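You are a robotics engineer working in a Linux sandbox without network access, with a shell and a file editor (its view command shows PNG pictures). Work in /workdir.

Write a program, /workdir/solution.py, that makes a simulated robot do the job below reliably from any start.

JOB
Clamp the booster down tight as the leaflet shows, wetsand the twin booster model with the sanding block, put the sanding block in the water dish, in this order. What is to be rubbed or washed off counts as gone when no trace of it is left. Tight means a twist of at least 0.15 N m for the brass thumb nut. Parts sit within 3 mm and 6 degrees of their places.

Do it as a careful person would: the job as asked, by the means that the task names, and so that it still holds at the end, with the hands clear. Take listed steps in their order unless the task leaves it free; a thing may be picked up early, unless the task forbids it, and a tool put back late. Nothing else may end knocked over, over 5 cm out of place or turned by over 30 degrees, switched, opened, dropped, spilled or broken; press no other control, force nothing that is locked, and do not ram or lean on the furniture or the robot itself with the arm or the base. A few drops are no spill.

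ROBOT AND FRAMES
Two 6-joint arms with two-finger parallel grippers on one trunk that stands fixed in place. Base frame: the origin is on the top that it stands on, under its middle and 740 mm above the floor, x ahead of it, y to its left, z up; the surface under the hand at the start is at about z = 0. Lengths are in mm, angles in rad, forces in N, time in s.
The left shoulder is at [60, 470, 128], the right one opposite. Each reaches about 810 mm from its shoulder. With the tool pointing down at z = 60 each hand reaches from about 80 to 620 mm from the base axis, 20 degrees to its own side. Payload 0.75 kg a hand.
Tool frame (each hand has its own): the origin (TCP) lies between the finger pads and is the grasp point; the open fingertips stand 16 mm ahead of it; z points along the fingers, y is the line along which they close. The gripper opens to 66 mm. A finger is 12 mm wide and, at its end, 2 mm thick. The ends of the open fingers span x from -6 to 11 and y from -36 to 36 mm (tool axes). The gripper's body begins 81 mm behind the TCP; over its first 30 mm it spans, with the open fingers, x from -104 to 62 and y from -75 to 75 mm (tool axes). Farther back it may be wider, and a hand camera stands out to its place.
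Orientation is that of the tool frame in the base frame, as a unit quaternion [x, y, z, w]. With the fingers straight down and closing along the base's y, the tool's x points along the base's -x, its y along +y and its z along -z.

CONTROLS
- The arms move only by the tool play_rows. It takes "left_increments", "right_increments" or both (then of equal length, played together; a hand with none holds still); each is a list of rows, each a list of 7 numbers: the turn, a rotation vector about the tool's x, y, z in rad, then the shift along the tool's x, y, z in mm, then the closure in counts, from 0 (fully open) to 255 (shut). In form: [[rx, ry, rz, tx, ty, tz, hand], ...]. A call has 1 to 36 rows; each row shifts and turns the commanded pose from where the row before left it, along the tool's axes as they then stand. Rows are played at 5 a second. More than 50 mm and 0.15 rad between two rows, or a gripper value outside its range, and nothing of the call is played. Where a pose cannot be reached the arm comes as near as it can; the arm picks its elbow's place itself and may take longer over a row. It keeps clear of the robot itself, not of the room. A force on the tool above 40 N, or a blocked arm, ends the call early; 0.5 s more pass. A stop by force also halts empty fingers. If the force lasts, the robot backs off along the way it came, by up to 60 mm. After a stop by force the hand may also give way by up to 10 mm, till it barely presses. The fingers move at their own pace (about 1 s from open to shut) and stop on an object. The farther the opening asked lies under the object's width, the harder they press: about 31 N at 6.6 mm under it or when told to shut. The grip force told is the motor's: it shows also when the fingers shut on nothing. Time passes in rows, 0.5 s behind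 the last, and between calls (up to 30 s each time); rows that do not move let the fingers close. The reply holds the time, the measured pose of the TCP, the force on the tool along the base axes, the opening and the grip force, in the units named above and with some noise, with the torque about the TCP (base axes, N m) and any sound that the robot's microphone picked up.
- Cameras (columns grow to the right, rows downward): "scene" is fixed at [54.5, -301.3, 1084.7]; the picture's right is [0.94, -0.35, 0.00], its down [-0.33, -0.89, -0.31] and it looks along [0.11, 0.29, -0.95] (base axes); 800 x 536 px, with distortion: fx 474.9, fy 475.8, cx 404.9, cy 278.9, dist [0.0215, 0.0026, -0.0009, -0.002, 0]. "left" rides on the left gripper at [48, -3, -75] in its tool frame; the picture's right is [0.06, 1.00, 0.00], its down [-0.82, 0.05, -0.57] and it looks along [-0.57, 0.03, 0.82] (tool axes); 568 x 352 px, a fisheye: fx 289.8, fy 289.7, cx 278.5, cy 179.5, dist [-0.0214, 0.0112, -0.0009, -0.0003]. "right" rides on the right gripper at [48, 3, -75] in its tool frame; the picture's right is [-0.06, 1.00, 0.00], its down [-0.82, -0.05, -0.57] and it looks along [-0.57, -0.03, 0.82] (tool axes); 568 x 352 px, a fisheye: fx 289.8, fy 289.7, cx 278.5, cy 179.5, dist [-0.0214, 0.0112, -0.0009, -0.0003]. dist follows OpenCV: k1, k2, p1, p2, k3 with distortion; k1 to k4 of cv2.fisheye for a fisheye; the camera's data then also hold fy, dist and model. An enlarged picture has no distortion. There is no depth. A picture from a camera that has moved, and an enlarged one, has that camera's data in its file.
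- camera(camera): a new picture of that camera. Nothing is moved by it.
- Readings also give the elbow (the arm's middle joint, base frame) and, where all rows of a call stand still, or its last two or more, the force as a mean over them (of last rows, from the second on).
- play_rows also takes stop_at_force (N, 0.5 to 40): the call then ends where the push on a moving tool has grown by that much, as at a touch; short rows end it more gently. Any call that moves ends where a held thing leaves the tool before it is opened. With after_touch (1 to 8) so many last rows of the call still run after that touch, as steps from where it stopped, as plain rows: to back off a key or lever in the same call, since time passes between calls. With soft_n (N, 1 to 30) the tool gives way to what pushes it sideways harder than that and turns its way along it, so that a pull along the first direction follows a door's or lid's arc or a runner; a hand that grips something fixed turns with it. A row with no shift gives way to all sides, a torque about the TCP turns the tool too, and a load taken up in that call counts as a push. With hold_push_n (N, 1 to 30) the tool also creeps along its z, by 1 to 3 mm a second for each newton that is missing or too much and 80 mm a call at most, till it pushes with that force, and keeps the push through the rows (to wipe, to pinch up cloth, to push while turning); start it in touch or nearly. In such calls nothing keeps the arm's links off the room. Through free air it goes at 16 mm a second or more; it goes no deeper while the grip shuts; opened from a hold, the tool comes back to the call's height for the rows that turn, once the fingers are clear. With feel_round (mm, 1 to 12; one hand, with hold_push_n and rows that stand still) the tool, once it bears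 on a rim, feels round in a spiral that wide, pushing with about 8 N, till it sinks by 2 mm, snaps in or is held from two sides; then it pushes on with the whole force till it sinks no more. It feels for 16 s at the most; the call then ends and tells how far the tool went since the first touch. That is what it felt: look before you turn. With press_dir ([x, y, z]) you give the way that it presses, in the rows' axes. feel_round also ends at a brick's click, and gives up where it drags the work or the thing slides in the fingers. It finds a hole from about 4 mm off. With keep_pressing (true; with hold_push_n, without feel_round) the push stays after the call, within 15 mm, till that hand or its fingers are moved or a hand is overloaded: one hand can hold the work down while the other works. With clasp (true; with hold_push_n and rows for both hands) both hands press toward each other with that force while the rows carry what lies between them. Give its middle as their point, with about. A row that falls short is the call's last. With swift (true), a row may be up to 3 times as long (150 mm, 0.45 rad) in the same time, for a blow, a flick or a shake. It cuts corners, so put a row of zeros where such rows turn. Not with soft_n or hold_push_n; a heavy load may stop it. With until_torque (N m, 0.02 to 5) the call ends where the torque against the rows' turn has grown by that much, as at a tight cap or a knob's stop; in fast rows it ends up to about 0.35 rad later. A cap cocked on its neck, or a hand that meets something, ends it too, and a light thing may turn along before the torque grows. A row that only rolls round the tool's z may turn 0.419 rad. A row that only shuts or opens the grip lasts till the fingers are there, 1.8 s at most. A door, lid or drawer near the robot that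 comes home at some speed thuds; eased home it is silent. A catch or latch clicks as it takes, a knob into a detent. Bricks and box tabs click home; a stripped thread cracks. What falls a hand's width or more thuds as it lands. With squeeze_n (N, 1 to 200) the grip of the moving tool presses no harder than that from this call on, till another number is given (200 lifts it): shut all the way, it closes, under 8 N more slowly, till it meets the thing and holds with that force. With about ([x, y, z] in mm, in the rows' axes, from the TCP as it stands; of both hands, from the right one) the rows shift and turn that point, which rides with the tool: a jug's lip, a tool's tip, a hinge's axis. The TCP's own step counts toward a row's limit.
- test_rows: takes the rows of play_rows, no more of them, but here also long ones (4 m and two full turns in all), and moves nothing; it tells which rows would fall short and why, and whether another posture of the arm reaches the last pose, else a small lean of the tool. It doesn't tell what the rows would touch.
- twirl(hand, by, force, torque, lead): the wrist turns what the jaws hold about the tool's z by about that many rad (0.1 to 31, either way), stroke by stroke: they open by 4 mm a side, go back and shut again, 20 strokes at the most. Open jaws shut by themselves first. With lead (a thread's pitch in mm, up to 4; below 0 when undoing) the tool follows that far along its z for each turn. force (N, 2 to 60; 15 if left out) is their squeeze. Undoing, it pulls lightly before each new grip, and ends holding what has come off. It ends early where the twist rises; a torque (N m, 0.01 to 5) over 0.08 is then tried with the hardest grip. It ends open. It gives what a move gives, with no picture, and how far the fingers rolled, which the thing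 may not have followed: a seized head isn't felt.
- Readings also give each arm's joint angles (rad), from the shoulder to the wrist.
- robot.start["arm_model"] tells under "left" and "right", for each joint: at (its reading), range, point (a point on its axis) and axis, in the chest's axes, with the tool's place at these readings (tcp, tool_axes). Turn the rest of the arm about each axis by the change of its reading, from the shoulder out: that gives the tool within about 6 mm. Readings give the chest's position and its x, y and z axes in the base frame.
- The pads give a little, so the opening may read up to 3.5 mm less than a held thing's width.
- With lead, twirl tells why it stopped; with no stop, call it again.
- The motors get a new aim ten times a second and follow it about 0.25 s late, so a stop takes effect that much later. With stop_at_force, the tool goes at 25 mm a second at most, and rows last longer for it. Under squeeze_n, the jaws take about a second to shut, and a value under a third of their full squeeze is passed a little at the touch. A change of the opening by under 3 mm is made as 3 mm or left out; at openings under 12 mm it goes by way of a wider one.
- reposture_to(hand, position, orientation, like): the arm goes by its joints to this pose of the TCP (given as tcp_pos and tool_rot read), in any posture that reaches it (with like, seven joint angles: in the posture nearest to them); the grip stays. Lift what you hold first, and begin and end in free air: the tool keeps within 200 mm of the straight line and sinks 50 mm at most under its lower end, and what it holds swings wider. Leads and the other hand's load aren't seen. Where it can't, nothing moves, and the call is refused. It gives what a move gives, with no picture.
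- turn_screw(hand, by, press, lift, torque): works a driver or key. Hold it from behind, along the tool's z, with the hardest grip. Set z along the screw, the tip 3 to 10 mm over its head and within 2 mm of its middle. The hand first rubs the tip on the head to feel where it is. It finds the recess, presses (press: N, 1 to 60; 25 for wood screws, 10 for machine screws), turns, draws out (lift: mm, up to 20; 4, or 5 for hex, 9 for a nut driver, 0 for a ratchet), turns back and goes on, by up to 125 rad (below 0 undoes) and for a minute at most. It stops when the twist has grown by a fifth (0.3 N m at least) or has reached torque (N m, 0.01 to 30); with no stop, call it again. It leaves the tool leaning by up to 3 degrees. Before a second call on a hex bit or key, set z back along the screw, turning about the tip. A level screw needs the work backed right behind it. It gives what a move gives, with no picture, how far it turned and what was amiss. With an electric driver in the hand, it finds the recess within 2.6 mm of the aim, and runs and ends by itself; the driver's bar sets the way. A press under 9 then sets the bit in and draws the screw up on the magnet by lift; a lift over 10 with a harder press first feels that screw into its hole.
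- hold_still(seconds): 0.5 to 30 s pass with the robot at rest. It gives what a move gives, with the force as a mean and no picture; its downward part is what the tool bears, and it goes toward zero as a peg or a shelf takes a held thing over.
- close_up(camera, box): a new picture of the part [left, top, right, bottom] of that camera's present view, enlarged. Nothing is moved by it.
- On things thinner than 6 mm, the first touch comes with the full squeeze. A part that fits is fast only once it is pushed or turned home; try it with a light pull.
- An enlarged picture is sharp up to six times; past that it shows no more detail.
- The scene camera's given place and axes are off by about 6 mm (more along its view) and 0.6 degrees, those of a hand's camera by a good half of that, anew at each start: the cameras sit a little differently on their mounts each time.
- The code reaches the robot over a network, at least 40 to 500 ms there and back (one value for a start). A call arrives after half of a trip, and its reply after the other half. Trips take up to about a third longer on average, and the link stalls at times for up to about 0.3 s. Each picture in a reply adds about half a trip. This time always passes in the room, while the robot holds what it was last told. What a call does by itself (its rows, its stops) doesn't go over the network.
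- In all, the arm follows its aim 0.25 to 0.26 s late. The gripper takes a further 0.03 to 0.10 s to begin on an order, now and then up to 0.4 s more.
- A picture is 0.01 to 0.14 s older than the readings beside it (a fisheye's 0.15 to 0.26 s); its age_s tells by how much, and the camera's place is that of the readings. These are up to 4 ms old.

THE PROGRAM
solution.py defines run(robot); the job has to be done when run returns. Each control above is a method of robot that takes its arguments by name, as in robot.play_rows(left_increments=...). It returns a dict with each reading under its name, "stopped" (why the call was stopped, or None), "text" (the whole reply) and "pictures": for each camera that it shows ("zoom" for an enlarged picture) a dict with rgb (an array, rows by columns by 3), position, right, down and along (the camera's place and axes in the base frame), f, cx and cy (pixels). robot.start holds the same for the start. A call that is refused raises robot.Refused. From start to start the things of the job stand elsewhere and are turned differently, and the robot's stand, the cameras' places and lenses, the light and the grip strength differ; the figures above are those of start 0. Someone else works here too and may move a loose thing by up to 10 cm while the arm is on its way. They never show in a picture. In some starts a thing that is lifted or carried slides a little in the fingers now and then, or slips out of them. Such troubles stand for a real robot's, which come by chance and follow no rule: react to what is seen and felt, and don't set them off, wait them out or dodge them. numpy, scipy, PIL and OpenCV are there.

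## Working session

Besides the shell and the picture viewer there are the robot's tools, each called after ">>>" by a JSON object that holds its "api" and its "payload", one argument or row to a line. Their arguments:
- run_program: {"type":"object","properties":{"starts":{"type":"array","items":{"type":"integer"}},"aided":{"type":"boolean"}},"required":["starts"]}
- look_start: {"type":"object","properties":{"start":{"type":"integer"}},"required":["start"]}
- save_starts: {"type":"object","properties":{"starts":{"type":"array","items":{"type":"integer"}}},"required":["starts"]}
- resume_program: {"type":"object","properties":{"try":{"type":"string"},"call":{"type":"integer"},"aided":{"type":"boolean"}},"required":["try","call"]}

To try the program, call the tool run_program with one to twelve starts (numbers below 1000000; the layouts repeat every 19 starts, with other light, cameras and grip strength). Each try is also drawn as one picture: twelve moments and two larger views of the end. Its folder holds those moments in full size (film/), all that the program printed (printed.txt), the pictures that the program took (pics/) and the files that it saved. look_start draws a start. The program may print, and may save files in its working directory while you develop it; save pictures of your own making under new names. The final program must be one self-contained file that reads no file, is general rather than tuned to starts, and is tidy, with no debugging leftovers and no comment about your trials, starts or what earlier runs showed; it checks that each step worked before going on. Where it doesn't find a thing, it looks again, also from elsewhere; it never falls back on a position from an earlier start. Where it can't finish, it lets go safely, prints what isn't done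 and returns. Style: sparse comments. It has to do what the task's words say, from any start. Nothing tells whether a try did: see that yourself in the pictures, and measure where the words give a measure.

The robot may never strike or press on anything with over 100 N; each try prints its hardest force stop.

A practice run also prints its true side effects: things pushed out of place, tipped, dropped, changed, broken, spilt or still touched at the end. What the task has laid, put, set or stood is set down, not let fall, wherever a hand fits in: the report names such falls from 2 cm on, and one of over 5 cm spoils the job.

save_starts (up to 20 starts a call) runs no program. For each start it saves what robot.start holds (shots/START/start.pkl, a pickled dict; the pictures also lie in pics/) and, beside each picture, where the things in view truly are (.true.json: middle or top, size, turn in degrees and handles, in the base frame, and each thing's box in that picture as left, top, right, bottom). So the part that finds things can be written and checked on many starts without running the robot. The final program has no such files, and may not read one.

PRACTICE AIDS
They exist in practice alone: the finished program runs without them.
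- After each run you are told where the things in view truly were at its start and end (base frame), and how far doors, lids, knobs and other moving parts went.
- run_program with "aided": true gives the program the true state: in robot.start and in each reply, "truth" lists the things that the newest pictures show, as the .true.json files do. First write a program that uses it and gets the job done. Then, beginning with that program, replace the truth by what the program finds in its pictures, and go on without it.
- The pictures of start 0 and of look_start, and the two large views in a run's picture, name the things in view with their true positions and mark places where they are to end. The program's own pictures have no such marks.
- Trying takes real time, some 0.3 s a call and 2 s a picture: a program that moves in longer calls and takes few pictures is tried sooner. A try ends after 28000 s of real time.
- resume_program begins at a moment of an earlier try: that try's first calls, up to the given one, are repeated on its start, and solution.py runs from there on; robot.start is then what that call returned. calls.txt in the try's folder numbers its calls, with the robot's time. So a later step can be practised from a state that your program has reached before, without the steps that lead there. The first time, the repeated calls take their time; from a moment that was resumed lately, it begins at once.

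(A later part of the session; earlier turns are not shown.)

>>> {"api": "run_program", "payload": {
  "starts": [305,306,307,308,311,312,314,315,316,317,318,319]
}}

```text
start 305: the program ran to its end; ended at 1758 s after 910 calls; force stops 0; side effects: none; picture: runs/044_start305/film.png
truly, at the start (base frame, mm): cradle plate middle [275.0, -152.0, 51.0], turned 1.0 degrees; twin booster model middle [425.0, 200.0, 24.0], turned -90.0 degrees; blue saddle middle [242.0, 98.0, 19.0], turned -47.0 degrees; blue saddle middle [265.0, 174.0, 19.0], turned -89.0 degrees; blue saddle middle [272.0, 239.0, 19.0], turned -153.0 degrees; orange clamp bar middle [155.0, 215.0, 11.0], turned -32.0 degrees; orange clamp bar middle [243.0, 351.0, 15.0], turned 36.0 degrees; brass thumb nut middle [487.0, 4.0, 16.0], turned -114.0 degrees; brass thumb nut middle [425.0, -386.0, 16.0], turned -151.0 degrees; sanding block middle [120.0, -261.0, 12.0], turned 139.0 degrees; wet dish top [260.0, -376.0, 13.0], turned -22.0 degrees; sanding board middle [360.0, -50.0, 4.0], turned -90.0 degrees; water dish middle [260.0, -376.0, 24.0], turned -22.0 degrees; cradle leaflet middle [635.0, -50.0, 133.0], turned -90.0 degrees
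truly, at the end (base frame, mm): cradle plate middle [272.0, -156.0, 51.0], turned 0.0 degrees; twin booster model middle [271.0, -156.0, 52.0], turned -180.0 degrees; blue saddle middle [272.0, -156.0, 33.0], turned -180.0 degrees; blue saddle middle [178.0, -157.0, 32.0], turned -180.0 degrees; blue saddle middle [366.0, -155.0, 34.0], turned -180.0 degrees; orange clamp bar middle [178.0, -157.0, 68.0], turned 180.0 degrees; orange clamp bar middle [365.0, -155.0, 70.0], turned 0.0 degrees; brass thumb nut middle [177.0, -156.0, 86.0], turned 159.0 degrees; brass thumb nut middle [365.0, -155.0, 88.0], turned 115.0 degrees; sanding block middle [260.0, -378.0, 25.0], turned 140.0 degrees; wet dish top [260.0, -376.0, 13.0], turned -22.0 degrees; water dish middle [260.0, -376.0, 24.0], turned -22.0 degrees; folded blue t-shirt middle [387.0, 540.0, 31.0], turned -89.0 degrees; folded blue t-shirt middle [397.0, 544.0, 10.0], turned -91.0 degrees

start 306: the program ran to its end; ended at 2653 s after 1276 calls; force stops 0; side effects: none; picture: runs/044_start306/film.png
truly, at the start (base frame, mm): cradle plate middle [260.0, 0.0, 52.0], turned -90.0 degrees; twin booster model middle [375.0, 250.0, 24.0], turned -90.0 degrees; blue saddle middle [135.0, 103.0, 16.0], turned 141.0 degrees; blue saddle middle [71.0, -88.0, 11.0], turned -15.0 degrees; blue saddle middle [137.0, 244.0, 16.0], turned -33.0 degrees; orange clamp bar middle [72.0, 233.0, 11.0], turned 0.0 degrees; orange clamp bar middle [233.0, 419.0, 7.0], turned 81.0 degrees; brass thumb nut middle [407.0, 19.0, 16.0], turned -141.0 degrees; brass thumb nut middle [357.0, -373.0, 16.0], turned 31.0 degrees; sanding block middle [126.0, -190.0, 16.0], turned 165.0 degrees; wet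 dish top [196.0, -303.0, 13.0], turned -177.0 degrees; sanding board middle [310.0, 0.0, 4.0], turned -90.0 degrees; cradle leaflet middle [586.0, -104.0, 133.0], turned -90.0 degrees; water dish middle [196.0, -303.0, 24.0], turned -177.0 degrees; folded blue t-shirt middle [337.0, 590.0, 31.0], turned -89.0 degrees; folded blue t-shirt middle [347.0, 594.0, 10.0], turned -91.0 degrees
truly, at the end (base frame, mm): cradle plate middle [276.0, -19.0, 52.0], turned -94.0 degrees; twin booster model middle [276.0, -19.0, 53.0], turned 86.0 degrees; blue saddle middle [276.0, -19.0, 34.0], turned -94.0 degrees; blue saddle middle [269.0, -113.0, 34.0], turned -94.0 degrees; blue saddle middle [282.0, 75.0, 34.0], turned -94.0 degrees; orange clamp bar middle [270.0, -113.0, 70.0], turned -94.0 degrees; orange clamp bar middle [282.0, 75.0, 70.0], turned -82.0 degrees; brass thumb nut middle [269.0, -113.0, 88.0], turned -147.0 degrees; brass thumb nut middle [283.0, 75.0, 88.0], turned -103.0 degrees; sanding block middle [180.0, 1.0, 20.0], turned 90.0 degrees; wet dish top [196.0, -303.0, 13.0], turned -177.0 degrees; folded blue t-shirt middle [337.0, 590.0, 31.0], turned -89.0 degrees; folded blue t-shirt middle [347.0, 594.0, 10.0], turned -91.0 degrees; water dish middle [196.0, -303.0, 24.0], turned -177.0 degrees
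fitting a bar: the bar is not where it was seen
fitting a nut: the nut is not between the fingers
fitting a nut: the nut is not where it was seen
sanding: the left arm does not reach the dish
sanding: the left arm does not reach the dish
sanding: the left arm does not reach the dish
sanding: the left arm does not reach the dish
sanding: the left arm does not reach the dish
sanding: the left arm does not reach the dish
sanding: the left arm does not reach the dish
sanding: the left arm does not reach the dish
Not done: sanding; putting the block in the dish

start 307: the program ran to its end; ended at 1745 s after 868 calls; force stops 0; side effects: none; picture: runs/044_start307/film.png
truly, at the start (base frame, mm): cradle plate middle [313.0, -120.0, 52.0], turned -172.0 degrees; twin booster model middle [425.0, 100.0, 24.0], turned -90.0 degrees; blue saddle middle [321.0, 40.0, 19.0], turned -99.0 degrees; blue saddle middle [265.0, 74.0, 19.0], turned -89.0 degrees; blue saddle middle [114.0, 125.0, 11.0], turned 101.0 degrees; orange clamp bar middle [265.0, 174.0, 19.0], turned -90.0 degrees; orange clamp bar middle [265.0, 224.0, 19.0], turned -91.0 degrees; brass thumb nut middle [508.0, -148.0, 16.0], turned 119.0 degrees; brass thumb nut middle [474.0, -474.0, 16.0], turned -113.0 degrees; sanding block middle [181.0, -282.0, 17.0], turned 65.0 degrees; wet dish top [284.0, -408.0, 13.0], turned -135.0 degrees; sanding board middle [360.0, -150.0, 4.0], turned -90.0 degrees; water dish middle [284.0, -408.0, 24.0], turned -135.0 degrees; cradle leaflet middle [635.0, -150.0, 133.0], turned -90.0 degrees; folded blue t-shirt middle [387.0, 440.0, 31.0], turned -89.0 degrees; folded blue t-shirt middle [397.0, 444.0, 10.0], turned -91.0 degrees
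truly, at the end (base frame, mm): cradle plate middle [305.0, -118.0, 52.0], turned -176.0 degrees; twin booster model middle [306.0, -118.0, 53.0], turned 4.0 degrees; blue saddle middle [305.0, -118.0, 34.0], turned -176.0 degrees; blue saddle middle [211.0, -125.0, 34.0], turned -176.0 degrees; blue saddle middle [399.0, -111.0, 34.0], turned 4.0 degrees; orange clamp bar middle [212.0, -125.0, 70.0], turned -176.0 degrees; orange clamp bar middle [399.0, -112.0, 70.0], turned 168.0 degrees; brass thumb nut middle [211.0, -125.0, 88.0], turned -155.0 degrees; brass thumb nut middle [399.0, -112.0, 88.0], turned -176.0 degrees; sanding block middle [283.0, -408.0, 25.0], turned -30.0 degrees; wet dish top [284.0, -407.0, 13.0], turned -135.0 degrees; water dish middle [284.0, -407.0, 24.0], turned -135.0 degrees; folded blue t-shirt middle [387.0, 440.0, 31.0], turned -89.0 degrees; folded blue t-shirt middle [397.0, 444.0, 10.0], turned -91.0 degrees; sanding board middle [360.0, -149.0, 4.0], turned -90.0 degrees
fitting a nut: the plate is not where it was seen
fitting a nut: the nut is not between the fingers

start 308: the program ran to its end; ended at 2032 s after 958 calls; force stops 0; side effects: harm booked: primer damage (booster, law work: 0 to 1); picture: runs/044_start308/film.png
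truly, at the start (base frame, mm): cradle plate middle [250.0, -13.0, 52.0], turned -157.0 degrees; twin booster model middle [375.0, 250.0, 24.0], turned -90.0 degrees; blue saddle middle [61.0, 147.0, 11.0], turned 140.0 degrees; blue saddle middle [252.0, 161.0, 19.0], turned 83.0 degrees; blue saddle middle [215.0, 274.0, 19.0], turned -90.0 degrees; orange clamp bar middle [244.0, 327.0, 19.0], turned -113.0 degrees; orange clamp bar middle [195.0, 383.0, 19.0], turned 82.0 degrees; brass thumb nut middle [429.0, -70.0, 16.0], turned 28.0 degrees; brass thumb nut middle [418.0, -313.0, 16.0], turned 33.0 degrees; sanding block middle [137.0, -207.0, 17.0], turned -73.0 degrees; wet dish top [211.0, -312.0, 13.0], turned -15.0 degrees; water dish middle [211.0, -312.0, 24.0], turned -15.0 degrees; sanding board middle [310.0, 0.0, 4.0], turned -90.0 degrees; cradle leaflet middle [589.0, -9.0, 133.0], turned -90.0 degrees; folded blue t-shirt middle [337.0, 590.0, 31.0], turned -89.0 degrees; folded blue t-shirt middle [347.0, 594.0, 10.0], turned -91.0 degrees
truly, at the end (base frame, mm): cradle plate middle [214.0, 15.0, 51.0], turned -149.0 degrees; twin booster model middle [215.0, 16.0, 52.0], turned 31.0 degrees; blue saddle middle [134.0, -34.0, 32.0], turned -149.0 degrees; blue saddle middle [214.0, 15.0, 33.0], turned 31.0 degrees; blue saddle middle [294.0, 64.0, 35.0], turned -149.0 degrees; orange clamp bar middle [135.0, -34.0, 64.0], turned -52.0 degrees; orange clamp bar middle [294.0, 64.0, 70.0], turned 41.0 degrees; brass thumb nut middle [133.0, -34.0, 84.0], turned 100.0 degrees; brass thumb nut middle [294.0, 63.0, 88.0], turned -28.0 degrees; sanding block middle [209.0, -311.0, 25.0], turned 10.0 degrees; wet dish top [211.0, -311.0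, 13.0], turned -16.0 degrees; folded blue t-shirt middle [337.0, 590.0, 31.0], turned -89.0 degrees; folded blue t-shirt middle [347.0, 594.0, 10.0], turned -91.0 degrees; water dish middle [211.0, -311.0, 24.0], turned -16.0 degrees
fitting a nut: the nut is not between the fingers
fitting a nut: the nut is not between the fingers

start 311: the program ran to its end; ended at 1621 s after 824 calls; force stops 0; side effects: none; picture: runs/044_start311/film.png
truly, at the start (base frame, mm): cradle plate middle [310.0, -150.0, 52.0], turned -90.0 degrees; twin booster model middle [425.0, 100.0, 24.0], turned -90.0 degrees; blue saddle middle [330.0, 40.0, 19.0], turned 39.0 degrees; blue saddle middle [197.0, -47.0, 18.0], turned -118.0 degrees; blue saddle middle [208.0, 87.0, 19.0], turned 53.0 degrees; orange clamp bar middle [209.0, 158.0, 15.0], turned 116.0 degrees; orange clamp bar middle [233.0, 243.0, 15.0], turned -33.0 degrees; brass thumb nut middle [507.0, -119.0, 16.0], turned -86.0 degrees; brass thumb nut middle [363.0, -455.0, 16.0], turned -4.0 degrees; sanding block middle [311.0, -380.0, 20.0], turned -129.0 degrees; wet dish top [158.0, -295.0, 9.0], turned -95.0 degrees; sanding board middle [360.0, -150.0, 4.0], turned -90.0 degrees; water dish middle [157.0, -295.0, 20.0], turned -95.0 degrees; cradle leaflet middle [641.0, -199.0, 133.0], turned -90.0 degrees; folded blue t-shirt middle [387.0, 440.0, 31.0], turned -89.0 degrees; folded blue t-shirt middle [397.0, 444.0, 10.0], turned -91.0 degrees
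truly, at the end (base frame, mm): cradle plate middle [306.0, -153.0, 52.0], turned -90.0 degrees; twin booster model middle [306.0, -155.0, 53.0], turned 90.0 degrees; blue saddle middle [307.0, -247.0, 34.0], turned 90.0 degrees; blue saddle middle [306.0, -153.0, 34.0], turned -90.0 degrees; blue saddle middle [306.0, -60.0, 34.0], turned 90.0 degrees; orange clamp bar middle [306.0, -248.0, 70.0], turned 91.0 degrees; orange clamp bar middle [306.0, -60.0, 70.0], turned -90.0 degrees; brass thumb nut middle [306.0, -247.0, 88.0], turned 90.0 degrees; brass thumb nut middle [306.0, -59.0, 88.0], turned 31.0 degrees; sanding block middle [160.0, -295.0, 21.0], turned -78.0 degrees; wet dish top [158.0, -295.0, 9.0], turned -95.0 degrees; folded blue t-shirt middle [387.0, 440.0, 31.0], turned -89.0 degrees; folded blue t-shirt middle [397.0, 444.0, 10.0], turned -91.0 degrees; water dish middle [156.0, -295.0, 20.0], turned -95.0 degrees; sanding board middle [360.0, -150.0, 4.0], turned -90.0 degrees
fitting a booster: the booster is not where it was seen
fitting a nut: the right arm was stopped on its way

start 312: the program ran to its end; ended at 1765 s after 824 calls; force stops 0; side effects: none; picture: runs/044_start312/film.png
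truly, at the start (base frame, mm): cradle plate middle [316.0, -88.0, 52.0], turned 21.0 degrees; twin booster model middle [425.0, 200.0, 24.0], turned -90.0 degrees; blue saddle middle [127.0, 55.0, 11.0], turned 105.0 degrees; blue saddle middle [311.0, 86.0, 19.0], turned -180.0 degrees; blue saddle middle [194.0, 218.0, 18.0], turned -101.0 degrees; orange clamp bar middle [293.0, 362.0, 15.0], turned 138.0 degrees; orange clamp bar middle [105.0, 277.0, 11.0], turned 180.0 degrees; brass thumb nut middle [444.0, -257.0, 16.0], turned -14.0 degrees; brass thumb nut middle [420.0, -419.0, 16.0], turned 67.0 degrees; sanding block middle [217.0, -253.0, 20.0], turned -107.0 degrees; wet dish top [308.0, -370.0, 13.0], turned -13.0 degrees; sanding board middle [360.0, -50.0, 4.0], turned -90.0 degrees; water dish middle [308.0, -370.0, 24.0], turned -13.0 degrees; cradle leaflet middle [635.0, -50.0, 133.0], turned -90.0 degrees
truly, at the end (base frame, mm): cradle plate middle [316.0, -90.0, 52.0], turned 21.0 degrees; twin booster model middle [315.0, -91.0, 53.0], turned -159.0 degrees; blue saddle middle [229.0, -124.0, 34.0], turned 21.0 degrees; blue saddle middle [317.0, -91.0, 34.0], turned 21.0 degrees; blue saddle middle [404.0, -57.0, 34.0], turned 21.0 degrees; orange clamp bar middle [404.0, -57.0, 70.0], turned -159.0 degrees; orange clamp bar middle [229.0, -123.0, 70.0], turned -160.0 degrees; brass thumb nut middle [228.0, -123.0, 88.0], turned -71.0 degrees; brass thumb nut middle [404.0, -57.0, 88.0], turned 21.0 degrees; sanding block middle [307.0, -370.0, 25.0], turned 162.0 degrees; wet dish top [308.0, -370.0, 13.0], turned -13.0 degrees; water dish middle [308.0, -370.0, 24.0], turned -13.0 degrees; folded blue t-shirt middle [387.0,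 540.0, 31.0], turned -89.0 degrees; folded blue t-shirt middle [397.0, 544.0, 10.0], turned -91.0 degrees

start 314: the program ran to its end; ended at 2597 s after 1188 calls; force stops 0; side effects: harm booked: primer damage (booster, law work: 0 to 1); picture: runs/044_start314/film.png
truly, at the start (base frame, mm): cradle plate middle [271.0, -73.0, 52.0], turned 27.0 degrees; twin booster model middle [420.0, 210.0, 24.0], turned -91.0 degrees; blue saddle middle [296.0, 121.0, 19.0], turned -68.0 degrees; blue saddle middle [311.0, 186.0, 19.0], turned -110.0 degrees; blue saddle middle [168.0, 198.0, 11.0], turned -157.0 degrees; orange clamp bar middle [177.0, 338.0, 15.0], turned -81.0 degrees; orange clamp bar middle [61.0, 241.0, 11.0], turned -65.0 degrees; brass thumb nut middle [458.0, -167.0, 16.0], turned 132.0 degrees; brass thumb nut middle [349.0, -391.0, 16.0], turned -13.0 degrees; sanding block middle [274.0, -231.0, 20.0], turned -30.0 degrees; wet dish top [260.0, -348.0, 13.0], turned -91.0 degrees; sanding board middle [350.0, -39.0, 4.0], turned -91.0 degrees; water dish middle [260.0, -348.0, 24.0], turned -91.0 degrees; cradle leaflet middle [642.0, -39.0, 133.0], turned -89.0 degrees; folded blue t-shirt middle [387.0, 540.0, 31.0], turned -89.0 degrees; folded blue t-shirt middle [397.0, 544.0, 10.0], turned -91.0 degrees
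truly, at the end (base frame, mm): cradle plate middle [288.0, -79.0, 52.0], turned 21.0 degrees; twin booster model middle [289.0, -78.0, 53.0], turned 21.0 degrees; blue saddle middle [288.0, -78.0, 34.0], turned -159.0 degrees; blue saddle middle [201.0, -113.0, 34.0], turned -159.0 degrees; blue saddle middle [376.0, -44.0, 35.0], turned 21.0 degrees; orange clamp bar middle [375.0, -45.0, 68.0], turned 118.0 degrees; orange clamp bar middle [201.0, -113.0, 70.0], turned 21.0 degrees; brass thumb nut middle [201.0, -113.0, 88.0], turned 53.0 degrees; brass thumb nut middle [376.0, -44.0, 89.0], turned 11.0 degrees; sanding block middle [261.0, -344.0, 25.0], turned 179.0 degrees; wet dish top [262.0, -346.0, 13.0], turned -91.0 degrees; folded blue t-shirt middle [387.0, 540.0, 31.0], turned -89.0 degrees; folded blue t-shirt middle [397.0, 544.0, 10.0], turned -91.0 degrees; water dish middle [262.0, -346.0, 24.0], turned -91.0 degrees
fitting a saddle: the saddle is not where it was seen
fitting a nut: the nut is not between the fingers
fitting a nut: the nut is not between the fingers
sanding: the block does not bear on the tube
Not done: specks may be left on the booster

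start 315: the program ran to its end; ended at 1795 s after 894 calls; force stops 0; side effects: none; picture: runs/044_start315/film.png
truly, at the start (base frame, mm): cradle plate middle [308.0, -132.0, 52.0], turned -90.0 degrees; twin booster model middle [421.0, 119.0, 24.0], turned -90.0 degrees; blue saddle middle [292.0, 42.0, 19.0], turned -91.0 degrees; blue saddle middle [162.0, -16.0, 15.0], turned -67.0 degrees; blue saddle middle [184.0, 102.0, 17.0], turned 70.0 degrees; orange clamp bar middle [170.0, 226.0, 15.0], turned 143.0 degrees; orange clamp bar middle [289.0, 238.0, 19.0], turned 120.0 degrees; brass thumb nut middle [488.0, -230.0, 16.0], turned 103.0 degrees; brass thumb nut middle [459.0, -455.0, 16.0], turned -97.0 degrees; sanding block middle [319.0, -319.0, 20.0], turned -4.0 degrees; wet dish top [100.0, -243.0, 5.0], turned -147.0 degrees; sanding board middle [358.0, -132.0, 4.0], turned -90.0 degrees; cradle leaflet middle [643.0, -175.0, 133.0], turned -90.0 degrees; water dish middle [100.0, -243.0, 16.0], turned -147.0 degrees; folded blue t-shirt middle [387.0, 440.0, 31.0], turned -89.0 degrees; folded blue t-shirt middle [397.0, 445.0, 10.0], turned -91.0 degrees
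truly, at the end (base frame, mm): cradle plate middle [306.0, -130.0, 52.0], turned -91.0 degrees; twin booster model middle [306.0, -128.0, 53.0], turned 89.0 degrees; blue saddle middle [306.0, -130.0, 34.0], turned -91.0 degrees; blue saddle middle [305.0, -224.0, 34.0], turned -91.0 degrees; blue saddle middle [307.0, -35.0, 34.0], turned -91.0 degrees; orange clamp bar middle [307.0, -36.0, 70.0], turned 89.0 degrees; orange clamp bar middle [304.0, -224.0, 70.0], turned 89.0 degrees; brass thumb nut middle [305.0, -224.0, 88.0], turned 110.0 degrees; brass thumb nut middle [307.0, -36.0, 88.0], turned -86.0 degrees; sanding block middle [101.0, -243.0, 17.0], turned 116.0 degrees; wet dish top [100.0, -243.0, 5.0], turned -147.0 degrees; folded blue t-shirt middle [387.0, 440.0, 31.0], turned -89.0 degrees; folded blue t-shirt middle [397.0, 445.0, 10.0], turned -91.0 degrees; water dish middle [100.0, -243.0, 16.0], turned -147.0 degrees; sanding board middle [358.0, -132.0, 4.0], turned -90.0 degrees
fitting a saddle: the left camera does not find the plate
fitting a booster: the booster does not go down to its seat
fitting a nut: the nut is not between the fingers

start 316: the program ran to its end; ended at 1626 s after 798 calls; force stops 0; side effects: none; picture: runs/044_start316/film.png
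truly, at the start (base frame, mm): cradle plate middle [274.0, -123.0, 51.0], turned 168.0 degrees; twin booster model middle [425.0, 200.0, 24.0], turned -90.0 degrees; blue saddle middle [324.0, 42.0, 19.0], turned -100.0 degrees; blue saddle middle [136.0, 120.0, 11.0], turned -151.0 degrees; blue saddle middle [297.0, 305.0, 19.0], turned -72.0 degrees; orange clamp bar middle [228.0, 342.0, 15.0], turned 2.0 degrees; orange clamp bar middle [44.0, 231.0, 11.0], turned -149.0 degrees; brass thumb nut middle [457.0, -104.0, 16.0], turned -19.0 degrees; brass thumb nut middle [417.0, -379.0, 16.0], turned 78.0 degrees; sanding block middle [325.0, -245.0, 20.0], turned -175.0 degrees; wet dish top [256.0, -368.0, 13.0], turned -173.0 degrees; sanding board middle [360.0, -50.0, 4.0], turned -90.0 degrees; water dish middle [256.0, -368.0, 24.0], turned -173.0 degrees; cradle leaflet middle [635.0, -50.0, 133.0], turned -90.0 degrees; folded blue t-shirt middle [387.0, 540.0, 31.0], turned -89.0 degrees
truly, at the end (base frame, mm): cradle plate middle [271.0, -124.0, 51.0], turned 168.0 degrees; twin booster model middle [272.0, -125.0, 52.0], turned 168.0 degrees; blue saddle middle [271.0, -125.0, 33.0], turned 168.0 degrees; blue saddle middle [363.0, -145.0, 34.0], turned 168.0 degrees; blue saddle middle [179.0, -105.0, 32.0], turned 168.0 degrees; orange clamp bar middle [179.0, -104.0, 68.0], turned 168.0 degrees; orange clamp bar middle [362.0, -144.0, 70.0], turned 168.0 degrees; brass thumb nut middle [362.0, -145.0, 88.0], turned 63.0 degrees; brass thumb nut middle [179.0, -104.0, 86.0], turned 177.0 degrees; sanding block middle [258.0, -367.0, 25.0], turned -51.0 degrees; wet dish top [256.0, -368.0, 13.0], turned -173.0 degrees; folded blue t-shirt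 middle [387.0, 540.0, 31.0], turned -89.0 degrees; water dish middle [256.0, -368.0, 24.0], turned -173.0 degrees; folded blue t-shirt middle [397.0, 544.0, 10.0], turned -91.0 degrees

start 317: the program ran to its end; ended at 2434 s after 1197 calls; force stops 0; side effects: none; picture: runs/044_start317/film.png
truly, at the start (base frame, mm): cradle plate middle [310.0, 0.0, 52.0], turned -90.0 degrees; twin booster model middle [425.0, 250.0, 24.0], turned -90.0 degrees; blue saddle middle [173.0, -108.0, 15.0], turned -101.0 degrees; blue saddle middle [91.0, 170.0, 11.0], turned 87.0 degrees; blue saddle middle [265.0, 274.0, 19.0], turned -90.0 degrees; orange clamp bar middle [137.0, 266.0, 11.0], turned 128.0 degrees; orange clamp bar middle [265.0, 342.0, 19.0], turned 118.0 degrees; brass thumb nut middle [442.0, -109.0, 16.0], turned 141.0 degrees; brass thumb nut middle [400.0, -368.0, 16.0], turned -55.0 degrees; sanding block middle [191.0, 96.0, 18.0], turned -49.0 degrees; wet dish top [238.0, -262.0, 13.0], turned 140.0 degrees; sanding board middle [360.0, 0.0, 4.0], turned -90.0 degrees; water dish middle [238.0, -262.0, 24.0], turned 140.0 degrees; cradle leaflet middle [642.0, 1.0, 133.0], turned -91.0 degrees; folded blue t-shirt middle [387.0, 590.0, 31.0], turned -89.0 degrees; folded blue t-shirt middle [397.0, 595.0, 10.0], turned -91.0 degrees
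truly, at the end (base frame, mm): cradle plate middle [312.0, 4.0, 52.0], turned -90.0 degrees; twin booster model middle [312.0, 3.0, 53.0], turned 91.0 degrees; blue saddle middle [312.0, 4.0, 35.0], turned -90.0 degrees; blue saddle middle [313.0, -90.0, 34.0], turned -89.0 degrees; blue saddle middle [311.0, 98.0, 35.0], turned -89.0 degrees; orange clamp bar middle [313.0, -89.0, 70.0], turned -90.0 degrees; orange clamp bar middle [311.0, 98.0, 70.0], turned 90.0 degrees; brass thumb nut middle [312.0, -90.0, 88.0], turned 146.0 degrees; brass thumb nut middle [387.0, -271.0, 18.0], turned -56.0 degrees; sanding block middle [191.0, 96.0, 18.0], turned -48.0 degrees; wet dish top [238.0, -262.0, 13.0], turned 140.0 degrees; folded blue t-shirt middle [387.0, 590.0, 31.0], turned -89.0 degrees; folded blue t-shirt middle [397.0, 595.0, 10.0], turned -91.0 degrees; water dish middle [238.0, -262.0, 24.0], turned 140.0 degrees
fitting a saddle: the saddle is not where it was seen
fitting a nut: the nut is not in the fingers
fitting a nut: the nut is not between the fingers
fitting a nut: the nut is not between the fingers
fitting a nut: the right arm was stopped on its way
fitting a nut: no hand can bring the nut to its place
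fitting a nut: no hand can bring the nut to its place
fitting a nut: no hand can bring the nut to its place
fitting a nut: no hand can bring the nut to its place
fitting a nut: no hand can bring the nut to its place
fitting a nut: no hand can bring the nut to its place
fitting a nut: no hand can bring the nut to its place
Not done: fitting a nut; sanding; putting the block in the dish

start 318: the program ran to its end; ended at 1688 s after 848 calls; force stops 0; side effects: none; picture: runs/044_start318/film.png
truly, at the start (base frame, mm): cradle plate middle [269.0, -61.0, 52.0], turned -149.0 degrees; twin booster model middle [425.0, 200.0, 24.0], turned -90.0 degrees; blue saddle middle [277.0, 109.0, 19.0], turned 90.0 degrees; blue saddle middle [265.0, 174.0, 19.0], turned -89.0 degrees; blue saddle middle [265.0, 224.0, 19.0], turned -90.0 degrees; orange clamp bar middle [122.0, 219.0, 11.0], turned -100.0 degrees; orange clamp bar middle [234.0, 300.0, 19.0], turned -124.0 degrees; brass thumb nut middle [348.0, -215.0, 16.0], turned 173.0 degrees; brass thumb nut middle [400.0, -394.0, 16.0], turned 26.0 degrees; sanding block middle [316.0, -265.0, 20.0], turned 159.0 degrees; wet dish top [216.0, -325.0, 13.0], turned 84.0 degrees; sanding board middle [360.0, -50.0, 4.0], turned -90.0 degrees; cradle leaflet middle [634.0, -70.0, 133.0], turned -90.0 degrees; water dish middle [216.0, -325.0, 24.0], turned 84.0 degrees
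truly, at the end (base frame, mm): cradle plate middle [263.0, -61.0, 51.0], turned -147.0 degrees; twin booster model middle [264.0, -61.0, 52.0], turned 33.0 degrees; blue saddle middle [263.0, -61.0, 33.0], turned 33.0 degrees; blue saddle middle [184.0, -112.0, 32.0], turned -147.0 degrees; blue saddle middle [342.0, -11.0, 35.0], turned -147.0 degrees; orange clamp bar middle [183.0, -112.0, 67.0], turned -161.0 degrees; orange clamp bar middle [342.0, -10.0, 70.0], turned -132.0 degrees; brass thumb nut middle [183.0, -112.0, 86.0], turned 93.0 degrees; brass thumb nut middle [341.0, -10.0, 89.0], turned -25.0 degrees; sanding block middle [215.0, -325.0, 25.0], turned 11.0 degrees; wet dish top [217.0, -325.0, 13.0], turned 84.0 degrees; folded blue t-shirt middle [387.0, 540.0, 31.0], turned -89.0 degrees; folded blue t-shirt middle [397.0, 545.0, 10.0], turned -91.0 degrees; water dish middle [217.0, -325.0, 24.0], turned 84.0 degrees
fitting a bar: the plate is not where it was seen
fitting a nut: the nut is not between the fingers
fitting a nut: the nut is not between the fingers

start 319: the program ran to its end; ended at 2029 s after 962 calls; force stops 0; side effects: none; picture: runs/044_start319/film.png
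truly, at the start (base frame, mm): cradle plate middle [296.0, -70.0, 52.0], turned -90.0 degrees; twin booster model middle [425.0, 200.0, 24.0], turned -90.0 degrees; blue saddle middle [166.0, 77.0, 15.0], turned 72.0 degrees; blue saddle middle [309.0, 207.0, 19.0], turned 169.0 degrees; blue saddle middle [148.0, 229.0, 11.0], turned -95.0 degrees; orange clamp bar middle [213.0, 281.0, 15.0], turned -102.0 degrees; orange clamp bar middle [176.0, 347.0, 11.0], turned 121.0 degrees; brass thumb nut middle [429.0, -29.0, 16.0], turned -1.0 degrees; brass thumb nut middle [438.0, -322.0, 16.0], turned -7.0 degrees; sanding block middle [185.0, -164.0, 17.0], turned -33.0 degrees; wet dish top [167.0, -295.0, 10.0], turned 163.0 degrees; sanding board middle [360.0, -50.0, 4.0], turned -90.0 degrees; water dish middle [166.0, -295.0, 21.0], turned 163.0 degrees; cradle leaflet middle [643.0, 13.0, 133.0], turned -91.0 degrees; folded blue t-shirt middle [387.0, 540.0, 31.0], turned -89.0 degrees
truly, at the end (base frame, mm): cradle plate middle [292.0, -71.0, 52.0], turned -90.0 degrees; twin booster model middle [292.0, -72.0, 53.0], turned 90.0 degrees; blue saddle middle [292.0, -71.0, 34.0], turned 90.0 degrees; blue saddle middle [292.0, -165.0, 34.0], turned -90.0 degrees; blue saddle middle [292.0, 23.0, 34.0], turned -90.0 degrees; orange clamp bar middle [292.0, -164.0, 70.0], turned -90.0 degrees; orange clamp bar middle [292.0, 23.0, 70.0], turned 93.0 degrees; brass thumb nut middle [292.0, -165.0, 88.0], turned -18.0 degrees; brass thumb nut middle [292.0, 23.0, 88.0], turned 17.0 degrees; sanding block middle [162.0, -298.0, 21.0], turned -72.0 degrees; wet dish top [165.0, -295.0, 9.0], turned 163.0 degrees; folded blue t-shirt middle [387.0, 540.0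, 31.0], turned -89.0 degrees; folded blue t-shirt middle [397.0, 545.0, 10.0], turned -91.0 degrees; water dish middle [164.0, -295.0, 21.0], turned 163.0 degrees
fitting a saddle: the left arm was stopped on its way
fitting a nut: the fingers met something beside the nut
```

```bash
cd /workdir; for s in 305 306 307 308 311 312 314 315 316 317 318 319; do echo == $s; grep -E "MISHAP|traces|END|photo" runs/044_start$s/log.txt | cut -c1-170; done
```

```text
== 305
[644] photo right 0.8738151176952379
[899] photo right 0.8782794308561763
[899] traces [[28.0, 24.0, 8.0, 5.0, 8.0], [19.0, 15.0, 8.0, 12.0, 8.0]]
[910] END t 1758.3 cpu 107
== 306
[402] MISHAP fitting a bar Mishap('the bar is not where it was seen') 
[624] MISHAP fitting a nut Mishap('the nut is not between the fingers') 
[654] MISHAP fitting a nut Mishap('the nut is not where it was seen') 
[725] photo right 0.9119032804356417
[826] MISHAP sanding Mishap('the left arm does not reach the dish') 
[855] MISHAP sanding Mishap('the left arm does not reach the dish') 
[886] MISHAP sanding Mishap('the left arm does not reach the dish') 
[988] MISHAP sanding Mishap('the left arm does not reach the dish') 
[1020] MISHAP sanding Mishap('the left arm does not reach the dish') 
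[1124] MISHAP sanding Mishap('the left arm does not reach the dish') 
[1153] MISHAP sanding Mishap('the left arm does not reach the dish') 
[1255] MISHAP sanding Mishap('the left arm does not reach the dish') 
[1276] END t 2653.1 cpu 446
== 307
[468] MISHAP fitting a nut Mishap('the plate is not where it was seen') 
[531] MISHAP fitting a nut Mishap('the nut is not between the fingers') 
[598] photo right 0.8733295236871141
[857] photo right 0.8725279125076223
[857] traces [[4.0, 2.0, 9.0, 10.0, 10.0], [26.0, 7.0, 6.0, 10.0, 25.0]]
[868] END t 1744.8 cpu 90
== 308
[323] MISHAP fitting a nut Mishap('the nut is not between the fingers') 
[513] MISHAP fitting a nut Mishap('the nut is not between the fingers') 
[587] photo left 0.8758422873015597
[866] photo left 0.8722566467273932
[866] traces [[47.0, 7.0, 7.0, 15.0, 20.0], [11.0, 12.0, 8.0, 12.0, 27.0]]
[947] photo left 0.8733168120574946
[947] traces [[13.0, 6.0, 4.0, 18.0, 17.0], [22.0, 9.0, 9.0, 11.0, 16.0]]
[958] END t 2032.4 cpu 94
== 311
[192] MISHAP fitting a booster Mishap('the booster is not where it was seen') 
[414] MISHAP fitting a nut Mishap('the right arm was stopped on its way') 
[522] photo right 0.8672048069815056
[809] photo right 0.8695964192003178
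[809] traces [[7.0, 9.0, 6.0, 9.0, 10.0], [20.0, 24.0, 14.0, 16.0, 25.0]]
[824] END t 1621.1 cpu 91
== 312
[556] photo right 0.8616322823796135
[813] photo right 0.8664915716877254
[813] traces [[17.0, 12.0, 11.0, 3.0, 5.0], [9.0, 13.0, 18.0, 13.0, 34.0]]
[824] END t 1764.5 cpu 103
== 314
[189] MISHAP fitting a saddle Mishap('the saddle is not where it was seen') 
[503] MISHAP fitting a nut Mishap('the nut is not between the fingers') 
[552] MISHAP fitting a nut Mishap('the nut is not between the fingers') 
[611] photo right 0.8740163929597634
[885] MISHAP sanding Mishap('the block does not bear on the tube') 
[1028] photo right 0.8734282482677322
[1028] traces [[3.0, 2.0, 3.0, 3.0, 1.0], [25.0, 7.0, 14.0, 11.0, 81.0]]
[1099] photo right 0.8746000983860083
[1099] traces [[3.0, 2.0, 4.0, 5.0, 1.0], [32.0, 11.0, 5.0, 8.0, 83.0]]
[1177] photo right 0.8747748104623466
[1177] traces [[2.0, 2.0, 4.0, 5.0, 2.0], [24.0, 21.0, 5.0, 8.0, 88.0]]
[1188] END t 2597.1 cpu 131
== 315
[63] MISHAP fitting a saddle Mishap('the left camera does not find the plate') 
[281] MISHAP fitting a booster Mishap('the booster does not go down to its seat') 
[582] MISHAP fitting a nut Mishap('the nut is not between the fingers') 
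[621] photo right 0.9122010982538086
[883] photo right 0.9122167540874784
[883] traces [[3.0, 3.0, 3.0, 2.0, 10.0], [11.0, 5.0, 7.0, 7.0, 19.0]]
[894] END t 1795.1 cpu 93
== 316
[503] photo right 0.8771233376624494
[787] photo right 0.8791077503865498
[787] traces [[11.0, 11.0, 10.0, 23.0, 20.0], [13.0, 8.0, 8.0, 12.0, 18.0]]
[798] END t 1626.3 cpu 88
== 317
[185] MISHAP fitting a saddle Mishap('the saddle is not where it was seen') 
[390] MISHAP fitting a nut Mishap('the nut is not in the fingers') 
[480] MISHAP fitting a nut Mishap('the nut is not between the fingers') 
[512] MISHAP fitting a nut Mishap('the nut is not between the fingers') 
[622] MISHAP fitting a nut Mishap('the right arm was stopped on its way') 
[676] MISHAP fitting a nut Mishap('no hand can bring the nut to its place') 
[710] MISHAP fitting a nut Mishap('no hand can bring the nut to its place') 
[882] MISHAP fitting a nut Mishap('no hand can bring the nut to its place') 
[916] MISHAP fitting a nut Mishap('no hand can bring the nut to its place') 
[977] MISHAP fitting a nut Mishap('no hand can bring the nut to its place') 
[1011] MISHAP fitting a nut Mishap('no hand can bring the nut to its place') 
[1182] MISHAP fitting a nut Mishap('no hand can bring the nut to its place') 
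[1197] END t 2434.0 cpu 321
== 318
[244] MISHAP fitting a bar Mishap('the plate is not where it was seen') 
[402] MISHAP fitting a nut Mishap('the nut is not between the fingers') 
[524] MISHAP fitting a nut Mishap('the nut is not between the fingers') 
[571] photo right 0.9103705254936615
[837] photo right 0.9103819594620652
[837] traces [[4.0, 2.0, 3.0, 3.0, 8.0], [7.0, 4.0, 19.0, 9.0, 13.0]]
[848] END t 1687.7 cpu 81
== 319
[138] MISHAP fitting a saddle Mishap('the left arm was stopped on its way') 
[472] MISHAP fitting a nut Mishap('the fingers met something beside the nut') 
[640] photo right 0.9087810807426742
[951] photo right 0.9067660836696555
[951] traces [[5.0, 4.0, 5.0, 5.0, 7.0], [9.0, 8.0, 10.0, 12.0, 18.0]]
[962] END t 2029.2 cpu 115
```

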